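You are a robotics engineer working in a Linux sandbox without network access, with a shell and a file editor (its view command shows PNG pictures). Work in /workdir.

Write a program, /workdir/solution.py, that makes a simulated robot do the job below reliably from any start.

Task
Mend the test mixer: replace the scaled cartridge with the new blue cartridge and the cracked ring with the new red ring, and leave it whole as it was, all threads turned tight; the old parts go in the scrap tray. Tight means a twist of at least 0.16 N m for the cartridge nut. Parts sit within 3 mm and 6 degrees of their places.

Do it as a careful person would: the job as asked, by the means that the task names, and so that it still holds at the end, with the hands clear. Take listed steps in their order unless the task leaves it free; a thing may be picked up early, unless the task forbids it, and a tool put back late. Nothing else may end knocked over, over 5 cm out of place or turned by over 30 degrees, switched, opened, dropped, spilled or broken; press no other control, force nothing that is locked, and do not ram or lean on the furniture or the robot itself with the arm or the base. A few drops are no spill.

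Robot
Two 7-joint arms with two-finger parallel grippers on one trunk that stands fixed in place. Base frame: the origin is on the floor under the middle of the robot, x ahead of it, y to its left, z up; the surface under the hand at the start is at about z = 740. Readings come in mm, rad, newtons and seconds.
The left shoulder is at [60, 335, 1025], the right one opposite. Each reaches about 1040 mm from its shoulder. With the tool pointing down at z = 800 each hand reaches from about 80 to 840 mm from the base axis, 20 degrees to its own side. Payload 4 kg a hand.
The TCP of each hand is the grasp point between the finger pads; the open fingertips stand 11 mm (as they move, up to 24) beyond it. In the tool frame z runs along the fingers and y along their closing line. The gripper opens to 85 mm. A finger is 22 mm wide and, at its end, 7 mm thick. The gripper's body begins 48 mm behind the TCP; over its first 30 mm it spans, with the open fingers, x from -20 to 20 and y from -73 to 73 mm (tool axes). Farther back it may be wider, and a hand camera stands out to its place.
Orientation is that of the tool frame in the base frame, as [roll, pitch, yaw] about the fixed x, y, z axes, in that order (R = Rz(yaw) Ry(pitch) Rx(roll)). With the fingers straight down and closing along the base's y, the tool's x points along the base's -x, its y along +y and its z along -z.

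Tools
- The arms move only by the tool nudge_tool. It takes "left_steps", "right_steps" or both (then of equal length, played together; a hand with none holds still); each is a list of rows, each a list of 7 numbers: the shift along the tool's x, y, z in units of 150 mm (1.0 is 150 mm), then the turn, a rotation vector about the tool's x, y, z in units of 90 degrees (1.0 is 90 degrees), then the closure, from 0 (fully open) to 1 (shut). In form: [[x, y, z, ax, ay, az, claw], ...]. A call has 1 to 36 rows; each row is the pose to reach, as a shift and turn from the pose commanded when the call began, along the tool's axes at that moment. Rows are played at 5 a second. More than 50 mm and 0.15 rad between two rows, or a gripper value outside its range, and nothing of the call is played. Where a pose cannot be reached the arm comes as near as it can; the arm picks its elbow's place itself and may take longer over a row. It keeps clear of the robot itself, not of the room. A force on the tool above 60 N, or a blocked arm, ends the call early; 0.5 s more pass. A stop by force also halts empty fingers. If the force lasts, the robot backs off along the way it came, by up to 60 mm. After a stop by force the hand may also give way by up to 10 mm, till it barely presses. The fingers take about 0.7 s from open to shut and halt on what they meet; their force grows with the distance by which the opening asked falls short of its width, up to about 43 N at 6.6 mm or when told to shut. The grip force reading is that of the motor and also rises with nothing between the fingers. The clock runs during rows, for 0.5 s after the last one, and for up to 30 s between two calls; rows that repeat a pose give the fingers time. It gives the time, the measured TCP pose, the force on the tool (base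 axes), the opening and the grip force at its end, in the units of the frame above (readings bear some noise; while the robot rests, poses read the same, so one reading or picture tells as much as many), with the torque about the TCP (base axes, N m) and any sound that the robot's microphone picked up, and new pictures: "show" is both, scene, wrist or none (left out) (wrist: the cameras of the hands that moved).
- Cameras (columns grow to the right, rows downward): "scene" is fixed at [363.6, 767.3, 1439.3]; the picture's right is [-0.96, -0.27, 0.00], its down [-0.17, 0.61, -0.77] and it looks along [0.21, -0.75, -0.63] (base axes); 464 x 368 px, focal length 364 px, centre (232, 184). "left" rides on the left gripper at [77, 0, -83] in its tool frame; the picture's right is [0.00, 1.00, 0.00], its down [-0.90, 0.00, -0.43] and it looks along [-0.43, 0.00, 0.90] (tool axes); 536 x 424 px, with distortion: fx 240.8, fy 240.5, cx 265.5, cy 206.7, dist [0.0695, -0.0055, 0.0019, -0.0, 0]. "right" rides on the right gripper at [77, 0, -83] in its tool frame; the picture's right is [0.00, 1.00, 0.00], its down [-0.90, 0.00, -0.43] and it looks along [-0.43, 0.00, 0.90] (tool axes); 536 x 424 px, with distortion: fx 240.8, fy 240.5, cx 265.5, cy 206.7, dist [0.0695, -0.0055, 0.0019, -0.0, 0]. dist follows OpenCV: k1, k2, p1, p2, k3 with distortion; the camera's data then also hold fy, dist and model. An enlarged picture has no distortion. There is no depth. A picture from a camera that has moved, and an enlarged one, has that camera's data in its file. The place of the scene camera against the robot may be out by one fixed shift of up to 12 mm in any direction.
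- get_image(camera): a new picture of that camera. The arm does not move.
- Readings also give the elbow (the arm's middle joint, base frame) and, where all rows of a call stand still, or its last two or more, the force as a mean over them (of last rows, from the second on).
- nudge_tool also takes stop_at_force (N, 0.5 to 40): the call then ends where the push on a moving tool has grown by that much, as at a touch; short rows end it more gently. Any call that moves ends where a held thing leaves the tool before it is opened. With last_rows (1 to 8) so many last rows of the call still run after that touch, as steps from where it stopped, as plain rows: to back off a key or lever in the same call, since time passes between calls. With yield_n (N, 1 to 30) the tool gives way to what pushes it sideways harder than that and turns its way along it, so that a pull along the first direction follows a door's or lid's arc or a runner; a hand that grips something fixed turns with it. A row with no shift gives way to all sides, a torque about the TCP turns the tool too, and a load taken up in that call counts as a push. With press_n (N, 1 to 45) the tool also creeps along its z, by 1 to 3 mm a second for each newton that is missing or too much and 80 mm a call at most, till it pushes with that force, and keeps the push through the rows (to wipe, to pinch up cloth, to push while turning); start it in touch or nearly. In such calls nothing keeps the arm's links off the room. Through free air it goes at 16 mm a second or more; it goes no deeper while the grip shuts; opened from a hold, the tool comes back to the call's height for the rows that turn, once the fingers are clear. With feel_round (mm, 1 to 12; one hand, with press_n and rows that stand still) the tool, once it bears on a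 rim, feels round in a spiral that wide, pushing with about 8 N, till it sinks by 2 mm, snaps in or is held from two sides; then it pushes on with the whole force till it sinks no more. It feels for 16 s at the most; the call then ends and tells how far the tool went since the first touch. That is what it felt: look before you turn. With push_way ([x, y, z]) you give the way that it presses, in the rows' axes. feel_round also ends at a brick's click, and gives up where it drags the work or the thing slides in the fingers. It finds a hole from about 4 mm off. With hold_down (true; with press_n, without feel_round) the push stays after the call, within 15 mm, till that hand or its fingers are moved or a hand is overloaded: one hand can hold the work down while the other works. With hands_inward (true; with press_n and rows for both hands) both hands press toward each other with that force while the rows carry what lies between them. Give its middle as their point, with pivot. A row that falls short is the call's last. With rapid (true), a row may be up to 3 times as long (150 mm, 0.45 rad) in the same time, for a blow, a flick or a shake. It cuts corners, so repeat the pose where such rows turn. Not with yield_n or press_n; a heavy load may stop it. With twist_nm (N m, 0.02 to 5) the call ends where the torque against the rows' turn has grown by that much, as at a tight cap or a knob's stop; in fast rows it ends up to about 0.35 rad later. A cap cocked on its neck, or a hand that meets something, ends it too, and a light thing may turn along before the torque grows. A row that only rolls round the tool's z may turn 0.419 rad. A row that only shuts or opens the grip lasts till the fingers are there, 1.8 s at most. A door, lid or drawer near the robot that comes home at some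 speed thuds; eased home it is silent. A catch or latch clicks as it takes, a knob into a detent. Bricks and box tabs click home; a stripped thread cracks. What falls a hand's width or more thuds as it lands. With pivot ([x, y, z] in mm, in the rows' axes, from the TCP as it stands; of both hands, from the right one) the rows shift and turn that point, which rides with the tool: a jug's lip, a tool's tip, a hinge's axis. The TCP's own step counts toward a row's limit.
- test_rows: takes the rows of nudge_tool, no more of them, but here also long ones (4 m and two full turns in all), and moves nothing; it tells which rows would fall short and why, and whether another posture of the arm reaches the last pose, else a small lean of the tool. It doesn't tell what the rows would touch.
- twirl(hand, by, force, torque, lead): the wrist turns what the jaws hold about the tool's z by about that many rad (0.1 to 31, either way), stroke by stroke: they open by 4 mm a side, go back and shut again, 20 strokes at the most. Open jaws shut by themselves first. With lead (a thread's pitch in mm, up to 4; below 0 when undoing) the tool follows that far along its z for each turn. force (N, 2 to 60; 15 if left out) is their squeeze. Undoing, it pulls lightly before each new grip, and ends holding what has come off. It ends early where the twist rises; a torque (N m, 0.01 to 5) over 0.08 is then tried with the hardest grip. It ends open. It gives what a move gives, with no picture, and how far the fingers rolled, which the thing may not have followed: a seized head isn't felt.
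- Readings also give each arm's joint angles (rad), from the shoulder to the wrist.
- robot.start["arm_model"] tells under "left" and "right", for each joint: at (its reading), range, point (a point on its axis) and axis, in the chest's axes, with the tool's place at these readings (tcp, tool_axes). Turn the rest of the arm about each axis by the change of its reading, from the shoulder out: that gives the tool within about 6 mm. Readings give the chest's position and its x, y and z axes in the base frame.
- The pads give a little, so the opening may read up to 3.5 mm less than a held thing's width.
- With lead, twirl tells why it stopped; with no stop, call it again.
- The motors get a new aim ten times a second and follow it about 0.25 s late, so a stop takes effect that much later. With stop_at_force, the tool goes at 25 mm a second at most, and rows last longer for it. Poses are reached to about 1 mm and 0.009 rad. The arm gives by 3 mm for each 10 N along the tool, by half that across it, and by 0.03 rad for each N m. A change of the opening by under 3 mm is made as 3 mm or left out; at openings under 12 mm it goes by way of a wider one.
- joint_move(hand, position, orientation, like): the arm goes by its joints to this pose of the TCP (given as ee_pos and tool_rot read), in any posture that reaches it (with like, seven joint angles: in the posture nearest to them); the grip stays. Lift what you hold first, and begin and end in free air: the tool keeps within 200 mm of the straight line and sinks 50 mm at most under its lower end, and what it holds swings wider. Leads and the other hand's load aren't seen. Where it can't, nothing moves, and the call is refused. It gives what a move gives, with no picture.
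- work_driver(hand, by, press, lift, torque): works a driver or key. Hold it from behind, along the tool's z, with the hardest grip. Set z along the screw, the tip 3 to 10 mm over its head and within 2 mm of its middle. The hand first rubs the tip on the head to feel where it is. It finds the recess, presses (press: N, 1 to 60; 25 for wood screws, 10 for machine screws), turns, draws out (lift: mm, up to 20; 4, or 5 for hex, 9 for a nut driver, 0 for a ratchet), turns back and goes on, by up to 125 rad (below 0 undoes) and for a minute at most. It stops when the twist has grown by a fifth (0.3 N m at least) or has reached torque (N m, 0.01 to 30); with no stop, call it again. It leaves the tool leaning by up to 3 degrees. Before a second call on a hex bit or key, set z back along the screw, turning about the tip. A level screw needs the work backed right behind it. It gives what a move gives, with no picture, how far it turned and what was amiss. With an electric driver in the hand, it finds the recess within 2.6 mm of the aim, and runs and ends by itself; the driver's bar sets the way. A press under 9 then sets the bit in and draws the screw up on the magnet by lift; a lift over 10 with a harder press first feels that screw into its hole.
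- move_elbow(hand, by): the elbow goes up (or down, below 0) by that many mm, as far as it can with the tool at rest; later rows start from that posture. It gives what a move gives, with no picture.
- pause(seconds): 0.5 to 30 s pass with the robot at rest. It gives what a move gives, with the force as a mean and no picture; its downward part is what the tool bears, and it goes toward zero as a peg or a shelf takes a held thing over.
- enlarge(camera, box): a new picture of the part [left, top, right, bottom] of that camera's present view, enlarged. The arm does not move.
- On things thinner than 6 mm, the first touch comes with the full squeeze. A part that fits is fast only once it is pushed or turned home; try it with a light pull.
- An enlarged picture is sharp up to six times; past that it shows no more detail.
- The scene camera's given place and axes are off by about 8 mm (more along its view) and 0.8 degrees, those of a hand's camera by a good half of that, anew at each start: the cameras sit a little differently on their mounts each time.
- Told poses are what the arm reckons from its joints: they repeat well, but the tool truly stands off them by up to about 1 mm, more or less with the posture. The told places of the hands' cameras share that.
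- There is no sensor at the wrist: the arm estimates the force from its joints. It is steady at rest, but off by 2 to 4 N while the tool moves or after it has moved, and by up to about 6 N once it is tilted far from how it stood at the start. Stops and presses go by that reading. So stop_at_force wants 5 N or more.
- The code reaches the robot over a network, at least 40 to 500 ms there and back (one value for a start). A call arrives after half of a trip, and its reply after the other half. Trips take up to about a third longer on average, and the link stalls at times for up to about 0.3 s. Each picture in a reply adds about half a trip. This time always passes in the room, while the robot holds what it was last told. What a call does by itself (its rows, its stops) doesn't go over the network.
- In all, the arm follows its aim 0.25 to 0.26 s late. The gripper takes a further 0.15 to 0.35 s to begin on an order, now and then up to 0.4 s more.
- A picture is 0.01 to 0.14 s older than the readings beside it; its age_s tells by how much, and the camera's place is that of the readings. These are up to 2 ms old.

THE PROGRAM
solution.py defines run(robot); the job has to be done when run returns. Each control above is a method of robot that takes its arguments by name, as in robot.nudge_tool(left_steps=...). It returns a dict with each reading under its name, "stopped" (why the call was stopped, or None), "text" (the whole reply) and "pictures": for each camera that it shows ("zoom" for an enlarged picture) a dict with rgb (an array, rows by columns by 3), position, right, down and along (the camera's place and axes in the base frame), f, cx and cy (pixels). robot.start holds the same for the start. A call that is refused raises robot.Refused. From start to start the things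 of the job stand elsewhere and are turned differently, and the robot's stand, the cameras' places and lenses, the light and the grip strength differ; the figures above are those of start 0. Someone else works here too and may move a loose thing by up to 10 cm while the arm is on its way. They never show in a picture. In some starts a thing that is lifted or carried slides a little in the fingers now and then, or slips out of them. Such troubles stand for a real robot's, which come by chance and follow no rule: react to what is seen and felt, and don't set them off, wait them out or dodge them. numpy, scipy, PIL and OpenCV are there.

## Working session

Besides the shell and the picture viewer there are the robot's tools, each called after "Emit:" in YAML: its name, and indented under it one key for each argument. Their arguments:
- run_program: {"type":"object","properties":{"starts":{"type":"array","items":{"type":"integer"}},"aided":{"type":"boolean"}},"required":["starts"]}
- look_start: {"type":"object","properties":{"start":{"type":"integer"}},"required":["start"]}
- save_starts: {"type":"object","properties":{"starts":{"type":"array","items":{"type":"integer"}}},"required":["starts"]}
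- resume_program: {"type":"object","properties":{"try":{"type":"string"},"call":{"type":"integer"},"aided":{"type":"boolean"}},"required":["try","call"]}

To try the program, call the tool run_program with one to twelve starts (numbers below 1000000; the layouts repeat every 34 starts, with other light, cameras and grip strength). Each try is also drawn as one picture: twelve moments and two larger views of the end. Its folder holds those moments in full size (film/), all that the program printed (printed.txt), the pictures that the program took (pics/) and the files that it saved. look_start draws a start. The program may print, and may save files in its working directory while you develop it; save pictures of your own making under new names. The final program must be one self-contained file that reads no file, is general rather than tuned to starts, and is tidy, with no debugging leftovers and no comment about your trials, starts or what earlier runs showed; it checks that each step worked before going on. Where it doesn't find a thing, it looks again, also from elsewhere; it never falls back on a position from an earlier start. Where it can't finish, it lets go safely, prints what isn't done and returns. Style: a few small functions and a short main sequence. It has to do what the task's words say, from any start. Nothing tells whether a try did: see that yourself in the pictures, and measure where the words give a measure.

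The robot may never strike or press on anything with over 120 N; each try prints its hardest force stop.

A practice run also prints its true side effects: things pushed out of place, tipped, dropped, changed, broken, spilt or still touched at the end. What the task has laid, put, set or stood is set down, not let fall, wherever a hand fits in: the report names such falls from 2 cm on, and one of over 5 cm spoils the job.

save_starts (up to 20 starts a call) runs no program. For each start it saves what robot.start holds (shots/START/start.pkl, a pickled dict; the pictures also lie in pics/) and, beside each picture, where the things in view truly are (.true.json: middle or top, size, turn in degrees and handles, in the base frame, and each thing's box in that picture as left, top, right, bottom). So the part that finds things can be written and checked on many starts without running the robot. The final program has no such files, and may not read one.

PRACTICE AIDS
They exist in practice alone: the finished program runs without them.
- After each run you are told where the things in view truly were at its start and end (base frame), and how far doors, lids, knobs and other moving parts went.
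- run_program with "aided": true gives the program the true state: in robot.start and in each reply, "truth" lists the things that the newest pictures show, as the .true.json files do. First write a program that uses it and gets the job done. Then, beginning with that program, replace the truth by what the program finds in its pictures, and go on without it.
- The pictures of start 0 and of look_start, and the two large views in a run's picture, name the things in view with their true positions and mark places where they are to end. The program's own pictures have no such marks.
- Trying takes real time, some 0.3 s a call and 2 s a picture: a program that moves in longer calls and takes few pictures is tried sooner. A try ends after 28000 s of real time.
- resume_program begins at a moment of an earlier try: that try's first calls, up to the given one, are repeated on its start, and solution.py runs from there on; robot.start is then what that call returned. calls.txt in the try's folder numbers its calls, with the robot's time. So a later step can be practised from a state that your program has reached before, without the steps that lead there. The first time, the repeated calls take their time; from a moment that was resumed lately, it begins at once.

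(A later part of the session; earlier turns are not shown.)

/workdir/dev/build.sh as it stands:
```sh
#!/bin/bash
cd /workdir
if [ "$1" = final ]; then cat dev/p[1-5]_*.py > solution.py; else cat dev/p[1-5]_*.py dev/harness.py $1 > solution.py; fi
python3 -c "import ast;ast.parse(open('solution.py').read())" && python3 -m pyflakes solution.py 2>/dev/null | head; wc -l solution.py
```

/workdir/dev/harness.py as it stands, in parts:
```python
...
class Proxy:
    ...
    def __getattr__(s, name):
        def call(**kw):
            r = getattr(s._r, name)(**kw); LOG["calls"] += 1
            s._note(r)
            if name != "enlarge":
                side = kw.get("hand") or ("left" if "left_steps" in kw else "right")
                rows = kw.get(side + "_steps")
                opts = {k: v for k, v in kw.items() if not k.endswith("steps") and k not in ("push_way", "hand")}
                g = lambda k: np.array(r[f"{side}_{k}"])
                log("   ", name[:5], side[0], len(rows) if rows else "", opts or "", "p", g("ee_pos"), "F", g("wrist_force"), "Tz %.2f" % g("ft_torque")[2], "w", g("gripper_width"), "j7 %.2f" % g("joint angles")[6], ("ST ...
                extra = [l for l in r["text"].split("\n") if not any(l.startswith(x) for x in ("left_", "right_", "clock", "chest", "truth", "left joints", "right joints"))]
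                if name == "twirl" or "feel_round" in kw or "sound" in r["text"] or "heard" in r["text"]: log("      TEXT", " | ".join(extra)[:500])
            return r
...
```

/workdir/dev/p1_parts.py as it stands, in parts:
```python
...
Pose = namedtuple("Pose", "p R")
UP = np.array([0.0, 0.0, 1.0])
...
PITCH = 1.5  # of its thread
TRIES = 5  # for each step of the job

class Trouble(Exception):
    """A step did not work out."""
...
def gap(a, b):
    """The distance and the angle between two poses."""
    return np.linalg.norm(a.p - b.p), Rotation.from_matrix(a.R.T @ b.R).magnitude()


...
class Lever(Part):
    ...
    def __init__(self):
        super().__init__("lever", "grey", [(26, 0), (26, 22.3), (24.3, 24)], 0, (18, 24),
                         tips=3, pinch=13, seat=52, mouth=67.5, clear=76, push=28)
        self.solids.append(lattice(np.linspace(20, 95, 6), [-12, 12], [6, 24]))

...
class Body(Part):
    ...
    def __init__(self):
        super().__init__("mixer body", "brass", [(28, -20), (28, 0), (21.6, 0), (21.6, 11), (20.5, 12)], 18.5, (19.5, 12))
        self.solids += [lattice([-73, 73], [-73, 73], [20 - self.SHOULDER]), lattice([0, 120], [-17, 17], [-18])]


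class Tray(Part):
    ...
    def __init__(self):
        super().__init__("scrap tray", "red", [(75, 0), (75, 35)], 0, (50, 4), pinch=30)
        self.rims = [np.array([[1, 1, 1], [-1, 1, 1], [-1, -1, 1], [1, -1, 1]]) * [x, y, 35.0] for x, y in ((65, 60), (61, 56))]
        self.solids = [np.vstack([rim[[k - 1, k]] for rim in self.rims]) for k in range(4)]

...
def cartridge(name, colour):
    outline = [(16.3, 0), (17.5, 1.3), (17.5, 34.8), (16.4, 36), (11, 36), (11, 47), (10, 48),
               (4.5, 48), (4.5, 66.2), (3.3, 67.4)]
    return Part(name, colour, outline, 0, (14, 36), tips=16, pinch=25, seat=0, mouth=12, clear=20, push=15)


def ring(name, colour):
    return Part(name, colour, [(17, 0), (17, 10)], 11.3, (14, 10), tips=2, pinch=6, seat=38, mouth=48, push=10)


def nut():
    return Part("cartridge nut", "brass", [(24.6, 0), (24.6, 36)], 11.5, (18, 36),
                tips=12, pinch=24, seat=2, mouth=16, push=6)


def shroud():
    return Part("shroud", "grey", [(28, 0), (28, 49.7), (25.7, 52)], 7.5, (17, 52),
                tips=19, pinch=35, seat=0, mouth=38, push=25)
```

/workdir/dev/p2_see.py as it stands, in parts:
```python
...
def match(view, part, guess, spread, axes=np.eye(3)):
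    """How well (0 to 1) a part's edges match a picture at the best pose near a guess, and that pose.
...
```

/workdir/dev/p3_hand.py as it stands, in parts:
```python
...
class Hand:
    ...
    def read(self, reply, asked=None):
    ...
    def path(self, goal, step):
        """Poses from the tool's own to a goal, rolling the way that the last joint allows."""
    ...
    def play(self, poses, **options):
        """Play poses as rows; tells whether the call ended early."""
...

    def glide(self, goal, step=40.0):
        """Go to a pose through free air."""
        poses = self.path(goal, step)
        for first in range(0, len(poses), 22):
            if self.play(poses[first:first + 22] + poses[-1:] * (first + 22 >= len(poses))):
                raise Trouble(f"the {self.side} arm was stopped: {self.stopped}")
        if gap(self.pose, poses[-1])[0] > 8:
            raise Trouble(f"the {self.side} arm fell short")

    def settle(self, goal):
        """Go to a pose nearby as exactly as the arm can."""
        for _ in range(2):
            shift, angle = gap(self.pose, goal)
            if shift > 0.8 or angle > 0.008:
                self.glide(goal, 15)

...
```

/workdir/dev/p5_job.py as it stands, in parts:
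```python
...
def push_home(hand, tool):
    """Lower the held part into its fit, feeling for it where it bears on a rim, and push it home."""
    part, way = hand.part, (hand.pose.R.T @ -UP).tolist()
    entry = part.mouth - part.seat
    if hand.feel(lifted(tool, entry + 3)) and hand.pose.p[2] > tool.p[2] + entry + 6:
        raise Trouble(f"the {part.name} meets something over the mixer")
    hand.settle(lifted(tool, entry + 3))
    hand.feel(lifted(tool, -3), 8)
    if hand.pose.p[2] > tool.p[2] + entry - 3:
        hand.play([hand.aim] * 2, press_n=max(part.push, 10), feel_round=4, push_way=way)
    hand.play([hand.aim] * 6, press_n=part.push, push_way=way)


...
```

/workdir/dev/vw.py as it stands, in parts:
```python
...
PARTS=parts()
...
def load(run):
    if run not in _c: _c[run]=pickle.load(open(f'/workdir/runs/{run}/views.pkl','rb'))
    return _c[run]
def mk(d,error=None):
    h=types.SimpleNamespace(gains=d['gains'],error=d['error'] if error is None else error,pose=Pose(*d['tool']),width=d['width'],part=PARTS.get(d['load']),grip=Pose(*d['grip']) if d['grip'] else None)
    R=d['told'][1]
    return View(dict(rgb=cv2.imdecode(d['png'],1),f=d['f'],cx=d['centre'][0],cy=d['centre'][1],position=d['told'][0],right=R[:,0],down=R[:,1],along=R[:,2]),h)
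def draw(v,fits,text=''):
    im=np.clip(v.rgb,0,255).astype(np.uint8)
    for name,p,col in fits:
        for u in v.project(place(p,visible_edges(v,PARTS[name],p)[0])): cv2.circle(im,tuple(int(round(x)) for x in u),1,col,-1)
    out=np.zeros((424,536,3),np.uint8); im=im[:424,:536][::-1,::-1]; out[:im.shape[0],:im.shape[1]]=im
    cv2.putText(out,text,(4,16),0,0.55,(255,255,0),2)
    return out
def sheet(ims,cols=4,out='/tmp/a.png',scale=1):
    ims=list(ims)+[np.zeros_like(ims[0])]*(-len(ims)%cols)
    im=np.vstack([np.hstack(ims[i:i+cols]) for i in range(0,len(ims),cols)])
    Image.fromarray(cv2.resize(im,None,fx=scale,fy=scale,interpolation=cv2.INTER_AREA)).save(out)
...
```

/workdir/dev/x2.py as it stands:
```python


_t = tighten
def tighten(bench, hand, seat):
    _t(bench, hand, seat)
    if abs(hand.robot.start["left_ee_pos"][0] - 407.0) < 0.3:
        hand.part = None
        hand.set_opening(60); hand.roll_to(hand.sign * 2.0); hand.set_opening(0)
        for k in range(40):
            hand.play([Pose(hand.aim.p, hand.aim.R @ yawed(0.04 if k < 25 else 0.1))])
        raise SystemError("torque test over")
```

```bash
cd /workdir/dev; python3 - <<'E'
import re
s=open('p1_parts.py').read()
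s=s.replace('[(26, 0), (26, 22.3), (24.3, 24)], 0, (18, 24)','[(26, 0), (26, 22), (24, 24.2)], 0, (18, 24)')
s=s.replace('[(28, -20), (28, 0), (21.6, 0), (21.6, 11), (20.5, 12)], 18.5','[(28, -2), (21.6, -2), (21.6, 11), (20.4, 12.3)], 18.5')
s=s.replace('''[(16.3, 0), (17.5, 1.3), (17.5, 34.8), (16.4, 36), (11, 36), (11, 47), (10, 48),
               (4.5, 48), (4.5, 66.2), (3.3, 67.4)]''','''[(17.5, 3), (17.5, 34), (16.6, 35.5), (11, 35.5), (11, 46.8), (9.9, 48.3), (4.5, 48.3), (4.5, 66.5), (3.1, 67.9)]''')
s=s.replace('(14, 36), tips=16','(14, 35.5), tips=16')
s=s.replace('[(17, 0), (17, 10)], 11.3','[(16.9, 0.5), (16.9, 9.6)], 11.3')
s=s.replace('[(28, 0), (28, 49.7), (25.7, 52)]','[(28, 0), (28, 49.1), (25.5, 52)]')
s=s.replace('[x, y, 35.0]','[x, y, 36.5]')
open('p1_parts.py','w').write(s)
E
cat > /tmp/t1.py <<'E'
import sys; sys.path.insert(0,'/workdir/dev')
from vw import *
ims=[]
for run in ['015_start0','015_start1','015_start2','015_start8']:
    for d in load(run):
        for f in d['fits']:
            if d['load'] and f['name']==d['load']:
                v=mk(d); part=PARTS[f['name']]
                s,p=match(v,part,Pose(*f['guess']),f['spread'],f['axes'])
                t=f['true']
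                print(run,d['n'],d['side'][0],f['name'],'old %.2f new %.2f'%(f['score'],s),'moved',p.p-f['guess'][0],'tilt',np.degrees(p.R[:2,2]),'err',(p.p-t[:3]) if t is not None else None, t[3] if t is not None else '')
E
python3 /tmp/t1.py
```

```text
015_start0 25 l lever old 0.70 new 0.76 moved [0.31 1.01 0.17] tilt [-1.27 -0.55] err [0.46 1.35 0.05] 1.0
015_start0 29 l shroud old 0.71 new 0.70 moved [ 0.02 -0.29  0.58] tilt [-1.03  0.1 ] err [-0.66  0.92  0.2 ] 1.0
015_start0 33 l cracked ring old 0.70 new 0.72 moved [-1.24 -0.7   2.41] tilt [-0.01  0.03] err [-1.11  0.97 -0.23] 0.0
015_start0 38 l cartridge nut old 0.77 new 0.77 moved [-0.82  0.63 -0.34] tilt [0.14 0.23] err [-0.71  0.08  0.37] 0.0
015_start0 42 l scaled cartridge old 0.53 new 0.67 moved [ 0.2   1.15 -0.48] tilt [-0.34 -0.49] err [-0.43  0.54 -1.21] 1.0
015_start0 48 r blue cartridge old 0.47 new 0.63 moved [ 1.67 -0.9  -1.98] tilt [0.83 0.29] err [-0.58  0.3   0.79] 0.0
015_start0 51 l blue cartridge old 0.58 new 0.69 moved [ 0.74  0.19 -1.05] tilt [ 0.41 -0.2 ] err [-1.12  1.04 -0.79] 0.0
015_start0 56 r blue cartridge old 0.51 new 0.71 moved [ 0.68 -0.12 -1.11] tilt [0.19 0.06] err [-0.57  0.6   1.53] 0.0
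015_start0 59 l blue cartridge old 0.60 new 0.70 moved [ 1.   -0.08 -1.87] tilt [-0.47  0.01] err [-0.59  0.09 -1.22] 1.0
015_start0 64 r blue cartridge old 0.58 new 0.70 moved [ 0.83  0.01 -1.2 ] tilt [-0.11 -0.31] err [-0.81  0.07  1.72] 0.0
015_start0 67 l blue cartridge old 0.60 new 0.69 moved [ 0.39  0.81 -1.7 ] tilt [0.25 0.2 ] err [-0.48  1.01 -1.15] 0.0
015_start0 72 r blue cartridge old 0.59 new 0.67 moved [ 1.   -0.75 -1.31] tilt [-0.54 -0.35] err [-0.14  0.13  1.68] 1.0
015_start0 75 l blue cartridge old 0.56 new 0.68 moved [ 0.62  0.35 -1.71] tilt [-0.15 -0.24] err [-0.86  0.41 -0.57] 1.0
015_start0 80 r blue cartridge old 0.53 new 0.68 moved [ 0.93 -0.51 -1.26] tilt [-0.16  0.1 ] err [-0.53 -0.    0.88] 0.0
015_start1 25 r lever old 0.67 new 0.74 moved [-0.03 -0.07  1.59] tilt [-0.36  0.31] err [-0.68  0.51  1.93] 1.0
015_start1 29 r shroud old 0.70 new 0.69 moved [-0.19 -0.58  0.97] tilt [-0.48 -0.16] err [-1.07 -0.06  2.19] 0.0
015_start1 33 l cracked ring old 0.69 new 0.75 moved [-0.32 -0.36  2.91] tilt [-0.3   0.38] err [-0.92  0.93  0.91] 0.0
015_start1 38 r cartridge nut old 0.79 new 0.79 moved [-0.73 -0.04  2.39] tilt [0.02 0.04] err [-0.54 -0.16  1.34] 0.0
015_start1 42 l scaled cartridge old 0.53 new 0.65 moved [-1.12  2.54 -1.73] tilt [0.1  0.22] err [-0.34  0.6  -0.18] 1.0
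015_start1 48 r blue cartridge old 0.60 new 0.73 moved [ 0.88 -0.45 -1.2 ] tilt [0.12 0.35] err [-1.05  0.08  0.42] 0.0
015_start1 51 r blue cartridge old 0.56 new 0.67 moved [ 0.13 -0.1  -1.72] tilt [ 0.28 -0.04] err [-1.3  -0.03  0.51] 0.0
015_start1 56 r blue cartridge old 0.58 new 0.72 moved [ 0.8   0.01 -0.83] tilt [-0.01 -0.09] err [-0.47  0.24  0.32] 0.0
015_start1 59 l blue cartridge old 0.57 new 0.70 moved [ 0.06  0.75 -1.1 ] tilt [ 0.51 -0.2 ] err [0.13 0.55 0.57] 1.0
015_start1 64 l blue cartridge old 0.57 new 0.70 moved [ 0.42  0.58 -1.69] tilt [0.06 0.25] err [-0.58 -0.45  0.27] 1.0
015_start1 67 l blue cartridge old 0.58 new 0.70 moved [-0.3   0.22 -1.64] tilt [0.44 0.27] err [ 0.24 -0.25  0.41] 1.0
015_start1 72 l blue cartridge old 0.54 new 0.70 moved [ 0.66  0.72 -1.22] tilt [ 0.16 -0.1 ] err [-0.21  0.1   0.57] 1.0
015_start1 75 l blue cartridge old 0.59 new 0.71 moved [-0.23  0.24 -0.69] tilt [0.56 0.15] err [-0.27 -0.52  0.09] 0.0
015_start1 80 l blue cartridge old 0.49 new 0.69 moved [ 0.33  0.31 -1.27] tilt [0.08 0.17] err [-0.07 -0.72  0.32] 0.0
015_start2 24 l lever old 0.68 new 0.72 moved [0.74 0.72 0.5 ] tilt [-1.34 -1.02] err [0.14 0.95 0.93] 1.0
015_start2 28 l shroud old 0.65 new 0.69 moved [-0.36 -0.51  0.93] tilt [0.44 0.01] err [0.2  0.38 0.26] 0.0
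015_start2 32 l cracked ring old 0.70 new 0.72 moved [-0.9  -0.86  3.12] tilt [0.48 0.61] err [0.22 0.08 1.31] 1.0
015_start2 37 l cartridge nut old 0.72 new 0.72 moved [ 1.17 -0.81  0.73] tilt [-0.4   0.39] err [ 0.68 -0.21  1.11] 1.0
015_start2 41 l scaled cartridge old 0.46 new 0.65 moved [ 0.08  1.1  -0.89] tilt [ 0.12 -0.32] err [-0.32  0.38  0.27] 1.0
015_start2 47 r blue cartridge old 0.49 new 0.63 moved [ 0.7  -0.38 -2.38] tilt [0.78 0.07] err [-0.77 -0.38 -0.23] 0.0
015_start2 50 l blue cartridge old 0.60 new 0.71 moved [ 0.36 -0.2  -1.34] tilt [0.13 0.09] err [-0.75 -0.37  0.22] 1.0
015_start2 55 l blue cartridge old 0.56 new 0.69 moved [ 1.   -0.19 -1.45] tilt [-0.2   0.08] err [-0.85  0.22  0.47] 1.0
015_start2 58 l blue cartridge old 0.60 new 0.69 moved [ 0.62 -0.33 -1.05] tilt [ 0.42 -0.03] err [-0.24 -0.52  0.22] 0.0
015_start2 63 l blue cartridge old 0.60 new 0.71 moved [ 0.87  0.08 -2.02] tilt [ 0.15 -0.04] err [-0.45 -0.31 -0.28] 1.0
015_start2 66 l blue cartridge old 0.60 new 0.69 moved [-2.09 -0.03 -0.2 ] tilt [ 2.76 -0.28] err [-2.23  0.15  0.41] 2.0
015_start2 71 l blue cartridge old 0.59 new 0.70 moved [ 1.16 -0.04 -0.95] tilt [-0.54 -0.11] err [ 0.33 -0.12  0.99] 1.0
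015_start2 74 l blue cartridge old 0.57 new 0.67 moved [ 0.71 -0.39 -1.25] tilt [ 0.37 -0.23] err [ 0.06  0.26 -0.25] 0.0
015_start2 79 l blue cartridge old 0.60 new 0.71 moved [ 0.26 -0.12 -0.77] tilt [-0.1  -0.24] err [-0.98  0.2   0.72] 1.0
015_start8 25 r lever old 0.62 new 0.69 moved [-0.04 -0.94  0.28] tilt [-1.    1.01] err [-1.29 -2.56 -0.06] 1.0
015_start8 29 r shroud old 0.71 new 0.71 moved [-0.8   0.12  0.2 ] tilt [-0.44  0.11] err [-0.17 -1.79 -0.97] 0.0
015_start8 33 l cracked ring old 0.69 new 0.68 moved [-1.88 -1.26  2.82] tilt [0.85 1.39] err [-0.16  1.13  0.14] 0.0
015_start8 38 r cartridge nut old 0.76 new 0.76 moved [ 1.41 -0.84  0.87] tilt [-0.69 -0.22] err [-0.79 -2.28 -1.22] 1.0
015_start8 42 l scaled cartridge old 0.46 new 0.54 moved [-0.26  3.23 -0.71] tilt [ 0.04 -0.8 ] err [-0.91  0.    0.32] 1.0
015_start8 48 r blue cartridge old 0.53 new 0.70 moved [ 0.36 -0.73 -3.84] tilt [ 0.32 -0.25] err [-1.35 -0.6  -2.59] 1.0
015_start8 51 r blue cartridge old 0.58 new 0.70 moved [-0.99 -0.59 -1.  ] tilt [ 0.52 -0.53] err [-2.69 -1.22 -2.17] 0.0
015_start8 56 r blue cartridge old 0.52 new 0.68 moved [-0.27 -1.11 -1.96] tilt [ 0.81 -0.08] err [-0.95 -1.64 -2.75] 0.0
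015_start8 59 r blue cartridge old 0.58 new 0.69 moved [ 0.36 -1.55  0.09] tilt [-0.94  0.52] err [-1.2  -1.33 -1.56] 1.0
015_start8 64 r blue cartridge old 0.57 new 0.69 moved [ 0.14 -0.73 -0.84] tilt [ 0.38 -0.04] err [-0.6  -1.32 -2.35] 0.0
015_start8 73 r blue cartridge old 0.53 new 0.70 moved [ 0.69 -0.69 -1.7 ] tilt [-0.03 -0.1 ] err [ 0.   -2.31 -2.55] 1.0
```

```bash
cd /workdir; cat > /tmp/t2.py <<'E'
import sys; sys.path.insert(0,'/workdir/dev')
from vw import *
ims=[]
for run in ['015_start0','015_start1','015_start2','015_start8']:
    k=0
    for d in load(run):
        for f in d['fits']:
            if f['name']=='mixer body':
                v=mk(d); part=PARTS[f['name']]
                s,p=match(v,part,Pose(*f['guess']),f['spread'],f['axes'])
                print(run,d['n'],d['side'][0],f['name'],'old %.2f new %.2f'%(f['score'],s),'p',p.p,'cam',v.camera.p-p.p)
                if k==0: ims+= [draw(v,[],run), draw(v,[(f['name'],p,(255,0,255))],'')]
                k+=1
            elif f['pose'][0][2]>840 and not d['load'] and f['ok']:
                v=mk(d); part=PARTS[f['name']]
                s,p=match(v,part,Pose(*f['guess']),f['spread'],f['axes'])
                if k<2: print('    ',run,d['n'],d['side'][0],f['name'],'%.2f'%s,p.p-UP*part.seat, f['true'][:2] if f['true'] is not None else '')
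sheet(ims[:4],2,scale=1.5)
E
python3 /tmp/t2.py
```

```text
     015_start0 2 r lever 0.77 [631.48   3.54 855.7 ] [629.5   0. ]
     015_start0 23 l lever 0.76 [629.42   0.69 852.03] [629.5   0. ]
     015_start0 24 l lever 0.84 [629.35   0.66 852.37] [629.5   0. ]
     015_start0 27 l shroud 0.62 [629.39   0.25 852.56] [630.   0.]
     015_start0 28 l shroud 0.64 [629.15   0.35 852.46] [630.   0.]
     015_start0 31 l cracked ring 0.71 [630.44   0.87 850.77] [630.   0.]
     015_start0 32 l cracked ring 0.66 [630.84   0.6  850.28] [630.   0.]
     015_start0 36 l cartridge nut 0.59 [629.59   0.57 852.21] [630.   0.]
     015_start0 37 l cartridge nut 0.62 [629.43   0.56 852.01] [630.   0.]
     015_start0 40 l scaled cartridge 0.66 [629.33   0.87 851.56] [630.   0.]
     015_start0 41 l scaled cartridge 0.63 [629.03   0.54 851.08] [630.   0.]
015_start0 45 r mixer body old 0.54 new 0.73 p [631.72   0.05 853.01] cam [-84.03  19.97 143.46]
     015_start0 49 l blue cartridge 0.72 [629.12   1.17 851.78] [630.   1.]
     015_start0 50 l blue cartridge 0.67 [629.06   1.1  851.1 ] [630.   1.]
015_start0 53 r mixer body old 0.54 new 0.71 p [631.59  -0.04 853.09] cam [-76.77  18.61 147.8 ]
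015_start0 61 r mixer body old 0.56 new 0.71 p [631.48   0.06 852.67] cam [-74.96  16.71 150.12]
015_start0 69 r mixer body old 0.56 new 0.71 p [631.61   0.06 853.21] cam [-76.38  18.71 148.68]
015_start0 77 r mixer body old 0.55 new 0.71 p [631.43   0.01 853.18] cam [-77.    18.86 149.11]
     015_start1 2 r lever 0.80 [630.    -4.06 854.28] [629.5   0. ]
     015_start1 23 r lever 0.74 [629.36  -0.3  852.84] [629.5   0. ]
     015_start1 24 r lever 0.80 [629.36   0.17 853.63] [629.5   0. ]
     015_start1 27 r shroud 0.64 [629.58  -0.4  853.27] [630.   0.]
     015_start1 28 r shroud 0.63 [629.12   0.01 854.13] [630.   0.]
     015_start1 31 l cracked ring 0.69 [630.45   0.03 851.7 ] [630.   0.]
     015_start1 32 l cracked ring 0.64 [631.21   0.41 850.98] [630.   0.]
     015_start1 36 r cartridge nut 0.60 [629.55  -0.31 852.05] [630.   0.]
     015_start1 37 r cartridge nut 0.63 [629.78   0.2  853.03] [630.   0.]
     015_start1 40 l scaled cartridge 0.67 [629.45  -0.06 852.14] [630.   0.]
     015_start1 41 l scaled cartridge 0.61 [629.41   0.03 852.  ] [630.   0.]
015_start1 45 r mixer body old 0.57 new 0.76 p [631.08  -0.54 852.03] cam [-74.87  23.34 150.6 ]
     015_start1 49 r blue cartridge 0.74 [630.18  -0.3  853.11] [631.   0.]
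     015_start1 50 r blue cartridge 0.66 [629.6    0.02 852.65] [631.   0.]
015_start1 53 r mixer body old 0.57 new 0.76 p [631.14  -0.56 852.1 ] cam [-75.05  22.78 150.95]
015_start1 61 l mixer body old 0.57 new 0.75 p [631.6    0.41 851.4 ] cam [-77.15 -21.63 150.83]
015_start1 69 l mixer body old 0.57 new 0.75 p [631.39   0.56 851.83] cam [-77.72 -21.49 150.4 ]
015_start1 77 l mixer body old 0.57 new 0.75 p [631.27   0.55 851.48] cam [-76.9  -22.07 151.25]
     015_start2 2 r lever 0.79 [686.6   47.68 846.99] [679.5  50. ]
     015_start2 22 l lever 0.79 [679.78  50.27 852.62] [679.5  50. ]
     015_start2 23 l lever 0.81 [679.6   50.08 853.28] [679.5  50. ]
     015_start2 26 l shroud 0.65 [680.21  50.35 852.75] [680.  50.]
     015_start2 27 l shroud 0.68 [680.07  50.45 853.11] [680.  50.]
     015_start2 30 l cracked ring 0.71 [680.35  50.32 850.99] [680.  50.]
     015_start2 31 l cracked ring 0.64 [680.52  50.41 851.22] [680.  50.]
     015_start2 35 l cartridge nut 0.58 [679.23  50.15 852.98] [680.  50.]
     015_start2 36 l cartridge nut 0.64 [679.45  50.11 852.96] [680.  50.]
     015_start2 39 l scaled cartridge 0.64 [679.12  49.89 852.45] [680.  50.]
     015_start2 40 l scaled cartridge 0.62 [679.15  49.81 852.22] [680.  50.]
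015_start2 44 r mixer body old 0.56 new 0.74 p [682.79  50.   851.73] cam [-101.11    2.39  142.11]
     015_start2 48 l blue cartridge 0.72 [680.26  49.75 852.59] [681.  50.]
     015_start2 49 l blue cartridge 0.67 [680.24  49.82 852.25] [681.  50.]
015_start2 52 l mixer body old 0.57 new 0.74 p [681.32  50.51 851.58] cam [-75.32 -16.51 152.86]
015_start2 60 l mixer body old 0.56 new 0.74 p [681.43  50.15 851.82] cam [-77.03 -16.65 153.14]
015_start2 68 l mixer body old 0.57 new 0.73 p [681.27  50.39 851.38] cam [-74.95 -16.99 153.26]
015_start2 76 l mixer body old 0.57 new 0.73 p [681.09  50.29 851.61] cam [-75.17 -17.49 154.14]
     015_start8 2 r lever 0.81 [ 680.99 -102.6   849.28] [ 680.5 -100. ]
     015_start8 23 r lever 0.76 [ 679.68 -101.46  850.6 ] [ 680.5 -100. ]
     015_start8 24 r lever 0.78 [ 679.71 -101.74  850.96] [ 680.5 -100. ]
     015_start8 27 r shroud 0.62 [ 679.81 -101.54  851.03] [ 680. -100.]
     015_start8 28 r shroud 0.61 [ 679.89 -101.69  850.78] [ 680. -100.]
     015_start8 31 l cracked ring 0.68 [679.76 -99.62 851.59] [ 680. -100.]
     015_start8 32 l cracked ring 0.60 [680.07 -99.65 851.88] [ 680. -100.]
     015_start8 36 r cartridge nut 0.56 [ 679.57 -101.4   850.71] [ 680. -100.]
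     015_start8 37 r cartridge nut 0.64 [ 679.61 -101.89  850.39] [ 680. -100.]
     015_start8 40 l scaled cartridge 0.63 [ 679.3  -100.23  851.87] [ 680. -101.]
     015_start8 41 l scaled cartridge 0.52 [678.72 -99.78 851.54] [ 680. -101.]
015_start8 45 r mixer body old 0.55 new 0.75 p [ 680.98 -101.82  849.55] cam [-75.47  23.23 153.31]
     015_start8 49 r blue cartridge 0.74 [ 685.66 -116.26  865.12] [ 686. -115.]
     015_start8 50 r blue cartridge 0.70 [ 685.58 -116.2   863.76] [ 686. -115.]
015_start8 53 r mixer body old 0.54 new 0.74 p [ 681.18 -101.75  849.36] cam [-76.58  23.56 154.9 ]
015_start8 61 r mixer body old 0.55 new 0.75 p [ 681.24 -101.94  849.11] cam [-77.66  24.44 153.85]
015_start8 67 r mixer body old 0.56 new 0.74 p [ 681.02 -101.93  849.49] cam [-76.92  23.74 154.77]
```

View /tmp/a.png

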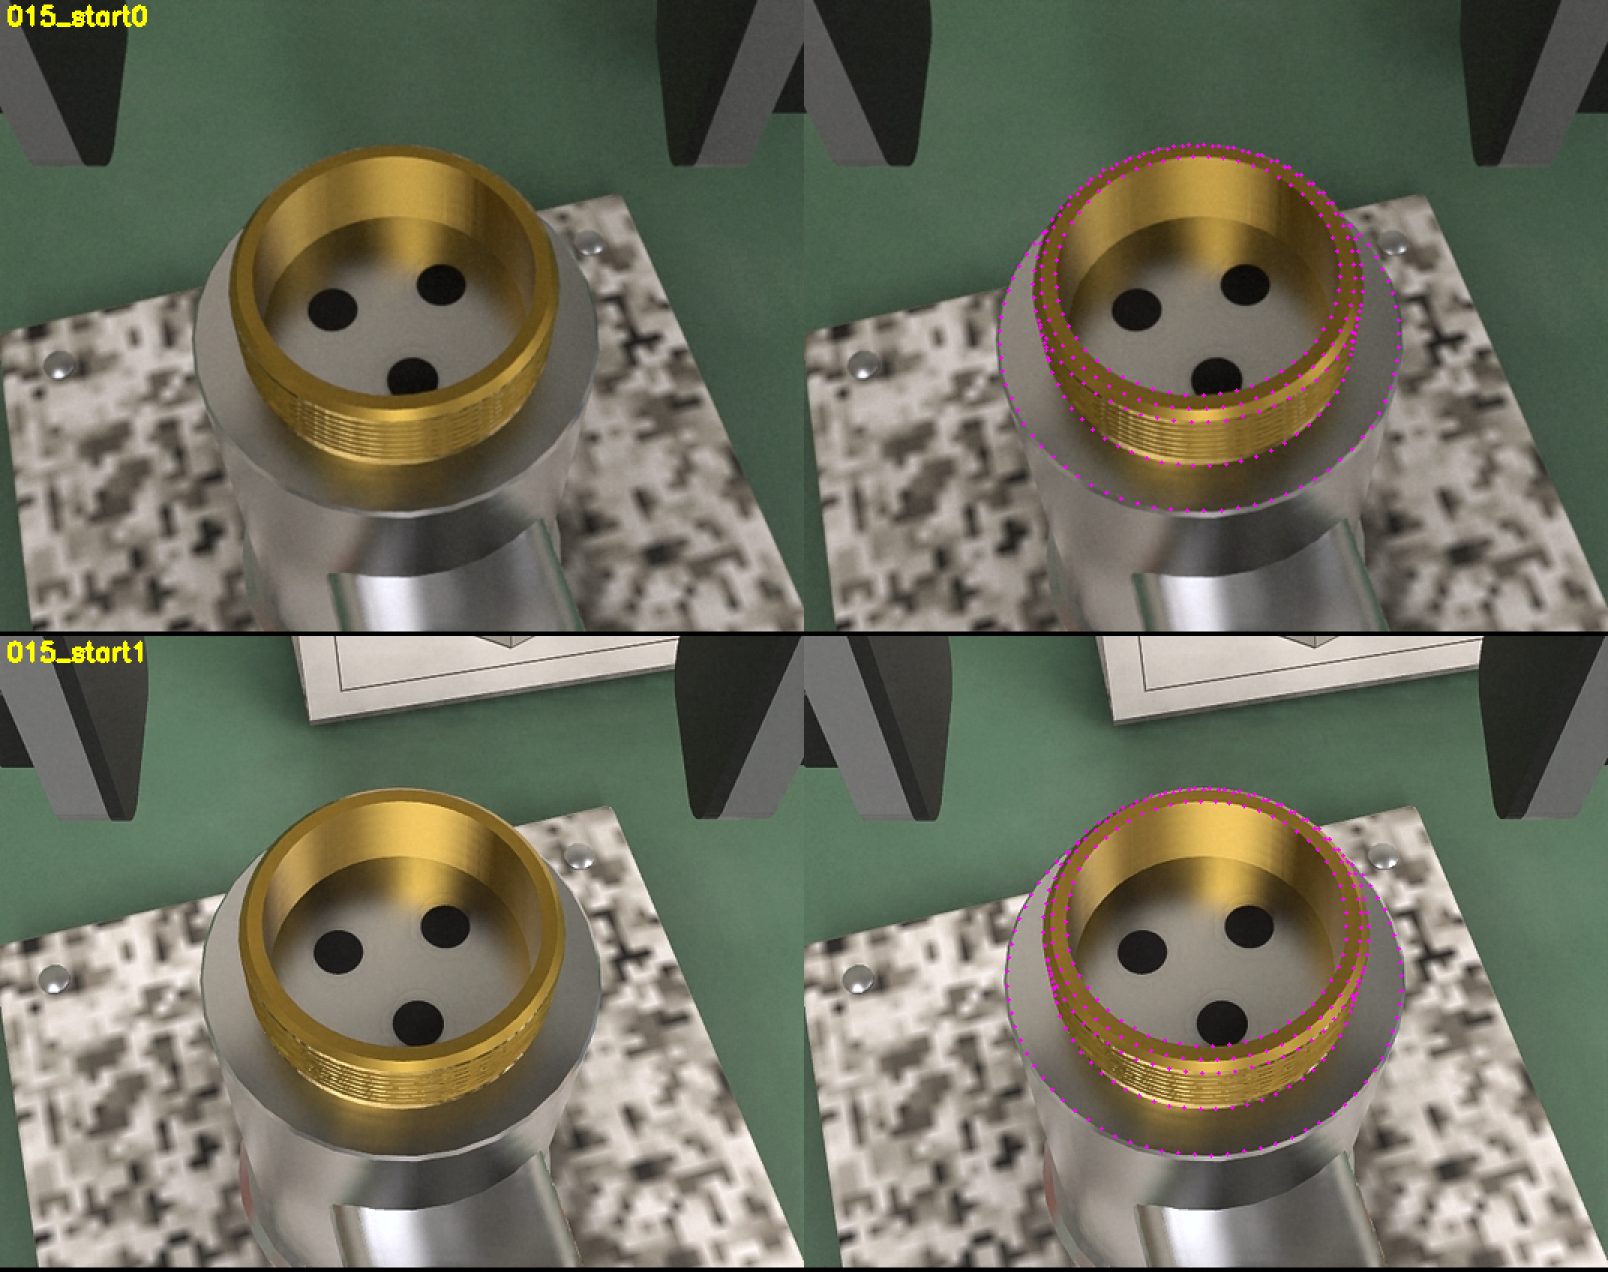

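```bash
cd /workdir; sed -i 's/\[(28, -2), (21.6, -2), (21.6, 11), (20.4, 12.3)\], 18.5, (19.5, 12)/[(27.5, 0), (21.2, 0), (21.2, 12.8), (20, 14)], 18.2, (19.2, 14)/' dev/p1_parts.py; python3 /tmp/t2.py | grep "mixer body" | cut -c1-100; grep -A8 "push_home" runs/015_start0/log.txt | cut -c1-250 | sed -n 11,42p; sed -n 263,267p runs/015_start0/calls.txt | cut -c1-600
```

```text
015_start0 45 r mixer body old 0.54 new 0.72 p [630.14   0.42 853.82] cam [-82.45  19.6  142.66]
015_start0 53 r mixer body old 0.54 new 0.71 p [630.41   0.36 853.42] cam [-75.58  18.21 147.47]
015_start0 61 r mixer body old 0.56 new 0.71 p [629.95   0.33 853.68] cam [-73.43  16.44 149.11]
015_start0 69 r mixer body old 0.56 new 0.70 p [630.26   0.37 853.82] cam [-75.03  18.4  148.08]
015_start0 77 r mixer body old 0.55 new 0.70 p [630.05   0.29 853.75] cam [-75.62  18.58 148.54]
015_start1 45 r mixer body old 0.57 new 0.76 p [629.64  -0.15 852.8 ] cam [-73.44  22.95 149.84]
015_start1 53 r mixer body old 0.57 new 0.75 p [629.8   -0.17 852.96] cam [-73.71  22.4  150.1 ]
015_start1 61 l mixer body old 0.57 new 0.76 p [630.21  -0.02 852.11] cam [-75.75 -21.2  150.12]
015_start1 69 l mixer body old 0.57 new 0.76 p [630.06   0.15 852.38] cam [-76.39 -21.07 149.85]
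015_start1 77 l mixer body old 0.57 new 0.76 p [629.95   0.15 852.19] cam [-75.58 -21.67 150.54]
015_start2 44 r mixer body old 0.56 new 0.74 p [680.86  50.05 852.47] cam [-99.18   2.34 141.38]
015_start2 52 l mixer body old 0.57 new 0.75 p [680.    50.26 852.26] cam [-74.   -16.25 152.18]
015_start2 60 l mixer body old 0.56 new 0.75 p [680.13  49.79 852.48] cam [-75.72 -16.29 152.48]
015_start2 68 l mixer body old 0.57 new 0.73 p [679.91  50.1  852.33] cam [-73.6  -16.7  152.31]
015_start2 76 l mixer body old 0.57 new 0.72 p [679.69  50.02 852.67] cam [-73.77 -17.22 153.08]
015_start8 45 r mixer body old 0.55 new 0.74 p [ 679.64 -101.43  850.36] cam [-74.13  22.84 152.5 ]
015_start8 53 r mixer body old 0.54 new 0.74 p [ 679.92 -101.42  850.13] cam [-75.32  23.23 154.12]
015_start8 61 r mixer body old 0.55 new 0.74 p [ 679.91 -101.52  849.92] cam [-76.33  24.02 153.03]
015_start8 67 r mixer body old 0.56 new 0.74 p [ 679.51 -101.47  850.61] cam [-75.41  23.27 153.65]
[221  417.3] push_home right
[222  418.7]     nudge r 3 {'stop_at_force': 7.0} p [632.9   0.8 907.9] F [ 0.  -0.6  1.1] Tz -0.04 w 34.3 j7 2.30 
[223  420.4]     nudge r 8 {'stop_at_force': 8} p [632.8   0.7 907.8] F [ 0.  -1.   1.5] Tz -0.03 w 34.3 j7 2.29 STOP stopped in row 4 (right hand): the force on the tool changed by as much as was asked; the commanded pose now l
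[224  434.1]     nudge r 2 {'press_n': 15, 'feel_round': 4} p [624.9   0.2 895.3] F [-0.5 -0.3  0.8] Tz -0.11 w 34.3 j7 2.28 STOP stopped in row 2 (right hand): it sank and bears again, or is held from two sides; the commanded pose is now t
[224  434.1]       TEXT the right tool went since the first touch: [-7.9, -0.4, -12.3] | stopped in row 2 (right hand): it sank and bears again, or is held from two sides; the commanded pose is now the measured one
[225  436.2]     nudge r 6 {'press_n': 15} p [625.4   0.7 894.6] F [-3.5 -3.2 13.9] Tz -0.10 w 34.3 j7 2.27 
[225  436.2] let_go right
[226  438.2]     nudge r 2  p [625.5   0.8 894.5] F [-1.1 -1.2  0. ] Tz -0.06 w 49.2 j7 2.27 
[227  440.2]     nudge r 6  p [625.    0.5 957.4] F [ 0.1 -1.5 -0.3] Tz -0.15 w 49.2 j7 2.31 
--
[261  508.1] push_home right
[262  509.5]     nudge r 2 {'stop_at_force': 7.0} p [631.1  -0.2 909.2] F [-0.2 -0.6  0.9] Tz 0.05 w 34.8 j7 2.34 
[263  510.7]     nudge r 2  p [630.9   0.1 909. ] F [-0.3 -0.9  1. ] Tz 0.05 w 34.8 j7 2.34 
[264  513.1]     nudge r 8 {'stop_at_force': 8} p [629.6   0.7 894.1] F [-2.7 -1.4  5.3] Tz 0.09 w 34.8 j7 2.33 
[265  515.1]     nudge r 6 {'press_n': 15} p [629.5   0.8 893.9] F [-5.5 -3.4 14.3] Tz 0.07 w 34.8 j7 2.33 
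[265  515.1] let_go right
[266  517.1]     nudge r 2  p [629.4   0.6 894. ] F [ 1.3 -1.3  1.2] Tz 0.11 w 49.7 j7 2.33 
[267  519.1]     nudge r 6  p [631.   -0.7 957.6] F [ 0.1 -0.6 -2.5] Tz -0.05 w 49.7 j7 2.37 
[267  519.1] TROUBLE the right arm fell short
--
[301  587.0] push_home right
[302  588.4]     nudge r 3 {'stop_at_force': 7.0} p [631.3   0.5 909.2] F [-0.3 -1.6  0.2] Tz -0.08 w 34.3 j7 2.15 
[303  590.4]     nudge r 8 {'stop_at_force': 8} p [630.2   1.  906.8] F [ 0.4 -2.7  0.3] Tz 0.01 w 34.3 j7 2.15 STOP stopped in row 6 (right hand): the force on the tool changed by as much as was asked; the commanded pose now l
[304  593.5]     nudge r 2 {'press_n': 15, 'feel_round': 4} p [629.6   0.1 894. ] F [ 1.8 -0.8  1.1] Tz -0.04 w 34.3 j7 2.13 STOP stopped in row 2 (right hand): it sank and bears again, or is held from two sides; the commanded pose is now t
[304  593.5]       TEXT the right tool went since the first touch: [-0.7, -0.7, -12.7] | stopped in row 2 (right hand): it sank and bears again, or is held from two sides; the commanded pose is now the measured one
[305  595.5]     nudge r 6 {'press_n': 15} p [629.7   0.4 893.8] F [-1.2 -3.1 14.8] Tz -0.04 w 34.3 j7 2.13 
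[305  595.5] let_go right
[306  597.5]     nudge r 2  p [629.7   0.2 894. ] F [ 1.8 -0.6  0.4] Tz -0.03 w 49.2 j7 2.13 
[307  599.6]     nudge r 6  p [629.9  -0.  956. ] F [ 0.6 -0.9  0.1] Tz -0.18 w 49.2 j7 2.17 
--
[342  669.5] push_home right
[343  670.9]     nudge r 3 {'stop_at_force': 7.0} p [632.1   0.5 907.2] F [ 0.6 -2.1  1. ] Tz -0.12 w 34.8 j7 2.23 
263 510.7 s nudge_tool
264 513.1 s nudge_tool
265 515.1 s nudge_tool
266 517.1 s nudge_tool
267 519.1 s nudge_tool
```

```bash
cd /workdir/dev; python3 - <<'E'
s=open('p3_hand.py').read()
old=s[s.index("    def glide(self"):s.index("    def settle(self")]
new='''    def glide(self, goal, step=40.0):
        """Go to a pose through free air."""
        for _ in range(2):
            poses = self.path(goal, step)
            for first in range(0, len(poses), 22):
                if self.play(poses[first:first + 22] + poses[-1:] * (first + 22 >= len(poses))):
                    raise Trouble(f"the {self.side} arm was stopped: {self.stopped}")
            if gap(self.pose, poses[-1])[0] < 5:
                return
        raise Trouble(f"the {self.side} arm fell short")

'''
s=s.replace(old,new)
open('p3_hand.py','w').write(s)
s=open('p1_parts.py').read()
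s=s.replace("seat=0, mouth=12, clear=20, push=15","seat=0, mouth=14, clear=22, push=15")
s=s.replace("TRIES = 5","TRIES = 2")
open('p1_parts.py','w').write(s)
s=open('p5_job.py').read()
s=s.replace('''    hand.play([hand.aim] * 6, press_n=part.push, push_way=way)
''','''    if part.push:
        hand.play([hand.aim] * 6, press_n=part.push, push_way=way)
''')
open('p5_job.py','w').write(s)
s=open('p1_parts.py').read()
s=s.replace("tips=12, pinch=24, seat=2, mouth=16, push=6)","tips=12, pinch=24, seat=2, mouth=14)")
open('p1_parts.py','w').write(s)
s=open('harness.py').read()
s=s.replace('"feel_round" in kw or','"press_n" in kw or')
s=s.replace('r["stopped"][:110]','r["stopped"][:200]')
open('harness.py','w').write(s)
E
./build.sh dev/x2.py
```

```text
1127 solution.py
```

Emit:
run_program:
  starts: [0,1,2,3]
  aided: true

```text
start 0: the program ran to its end; ended at 751 s after 347 calls; force stops 0; side effects: none; picture: runs/016_start0/film.png
truly, at the start (base frame, mm): blue cartridge middle [760.0, -128.0, 774.0], turned 128.0 degrees; red ring middle [521.0, -303.0, 745.0], turned -178.0 degrees; tap shroud middle [630.0, 0.0, 878.0], turned -90.0 degrees; mixer lever middle [595.0, 0.0, 916.0], turned -90.0 degrees; scrap tray top [607.0, 352.0, 744.0], turned -110.0 degrees; scrap tray middle [607.0, 352.0, 757.0], turned -110.0 degrees
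truly, at the end (base frame, mm): blue cartridge middle [630.0, 0.0, 886.0], turned 137.0 degrees; red ring middle [630.0, 0.0, 895.0], turned -146.0 degrees; tap shroud middle [630.0, 0.0, 878.0], turned 130.0 degrees; mixer lever middle [596.0, -1.0, 916.0], turned -88.0 degrees; scaled cartridge middle [613.0, 373.0, 777.0], turned -45.0 degrees; cracked ring middle [596.0, 326.0, 749.0], turned -47.0 degrees; scrap tray top [607.0, 352.0, 744.0], turned -110.0 degrees; leaflet middle [935.0, -155.0, 873.0], turned -94.0 degrees; scrap tray middle [607.0, 352.0, 757.0], turned -110.0 degrees
Trouble: the blue cartridge slipped out of the fingers.
Trouble: the shroud does not sit right.
The mixer is mended.

start 1: the program ran to its end; ended at 629 s after 309 calls; force stops 0; side effects: none; picture: runs/016_start1/film.png
truly, at the start (base frame, mm): blue cartridge middle [458.0, -221.0, 774.0], turned -62.0 degrees; red ring middle [630.0, -144.0, 745.0], turned -26.0 degrees; tap shroud middle [630.0, 0.0, 878.0], turned -90.0 degrees; mixer lever middle [595.0, 0.0, 916.0], turned -90.0 degrees; scrap tray top [748.0, 245.0, 744.0], turned -55.0 degrees
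truly, at the end (base frame, mm): blue cartridge middle [630.0, 0.0, 886.0], turned -50.0 degrees; red ring middle [631.0, 0.0, 895.0], turned -22.0 degrees; tap shroud middle [630.0, 0.0, 878.0], turned -106.0 degrees; mixer lever middle [596.0, -1.0, 916.0], turned -89.0 degrees; scaled cartridge middle [758.0, 226.0, 777.0], turned 14.0 degrees; cracked ring middle [729.0, 268.0, 749.0], turned 5.0 degrees; scrap tray top [748.0, 245.0, 744.0], turned -55.0 degrees; leaflet middle [840.0, -229.0, 873.0], turned -94.0 degrees; scrap tray middle [748.0, 245.0, 757.0], turned -55.0 degrees
The mixer is mended.

start 2: the program ran to its end; ended at 536 s after 257 calls; force stops 0; side effects: hk nut is still touched; picture: runs/016_start2/film.png
truly, at the start (base frame, mm): blue cartridge middle [726.0, -97.0, 774.0], turned 26.0 degrees; red ring middle [674.0, -188.0, 745.0], turned -100.0 degrees; tap shroud middle [680.0, 50.0, 878.0], turned -90.0 degrees; mixer lever middle [645.0, 50.0, 916.0], turned -90.0 degrees; scrap tray top [679.0, 293.0, 744.0], turned -107.0 degrees
truly, at the end (base frame, mm): blue cartridge middle [681.0, 50.0, 886.0], turned 51.0 degrees; red ring middle [674.0, -188.0, 745.0], turned -100.0 degrees; cartridge nut middle [680.0, 50.0, 872.0], turned 73.0 degrees; tap shroud middle [460.0, 201.0, 766.0], turned -89.0 degrees; mixer lever middle [411.0, 342.0, 752.0], turned -59.0 degrees; scaled cartridge middle [681.0, 318.0, 777.0], turned -28.0 degrees; cracked ring middle [666.0, 269.0, 749.0], turned -39.0 degrees; scrap tray top [679.0, 293.0, 744.0], turned -107.0 degrees; scrap tray middle [679.0, 293.0, 757.0], turned -107.0 degrees; leaflet middle [974.0, -236.0, 873.0], turned -107.0 degrees
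Traceback (most recent call last):
  File "solution.py", line 1109, in run
    _run(Proxy(robot))
    ~~~~^^^^^^^^^^^^^^
  File "solution.py", line 1005, in run
    attempt(bench, *steps[0][1:])
    ~~~~~~~^^^^^^^^^^^^^^^^^^^^^^
  File "solution.py", line 984, in attempt
    return step(bench, *things)
  File "solution.py", line 1058, in g
    return f(*a, **k)
  File "solution.py", line 960, in fit
    tighten(bench, hand, seat)
    ~~~~~~~^^^^^^^^^^^^^^^^^^^
  File "solution.py", line 1127, in tighten
    raise SystemError("torque test over")
SystemError: torque test over

start 3: the program ran to its end; ended at 929 s after 396 calls; force stops 0; side effects: none; picture: runs/016_start3/film.png
truly, at the start (base frame, mm): blue cartridge middle [718.0, -371.0, 774.0], turned 1.0 degrees; red ring middle [611.0, -307.0, 745.0], turned 176.0 degrees; tap shroud middle [630.0, -150.0, 878.0], turned -90.0 degrees; mixer lever middle [595.0, -150.0, 916.0], turned -90.0 degrees; scrap tray top [633.0, 127.0, 744.0], turned -82.0 degrees
truly, at the end (base frame, mm): blue cartridge middle [630.0, -150.0, 886.0], turned 36.0 degrees; red ring middle [630.0, -150.0, 895.0], turned -166.0 degrees; tap shroud middle [630.0, -150.0, 878.0], turned -117.0 degrees; mixer lever middle [596.0, -149.0, 916.0], turned -91.0 degrees; scaled cartridge middle [626.0, 154.0, 777.0], turned -151.0 degrees; cracked ring middle [633.0, 107.0, 749.0], turned -121.0 degrees; scrap tray top [633.0, 128.0, 744.0], turned -82.0 degrees; leaflet middle [887.0, -334.0, 873.0], turned -87.0 degrees; scrap tray middle [633.0, 128.0, 757.0], turned -82.0 degrees
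Trouble: the right arm fell short.
Trouble: the cartridge nut does not sit right.
The mixer is mended.
```

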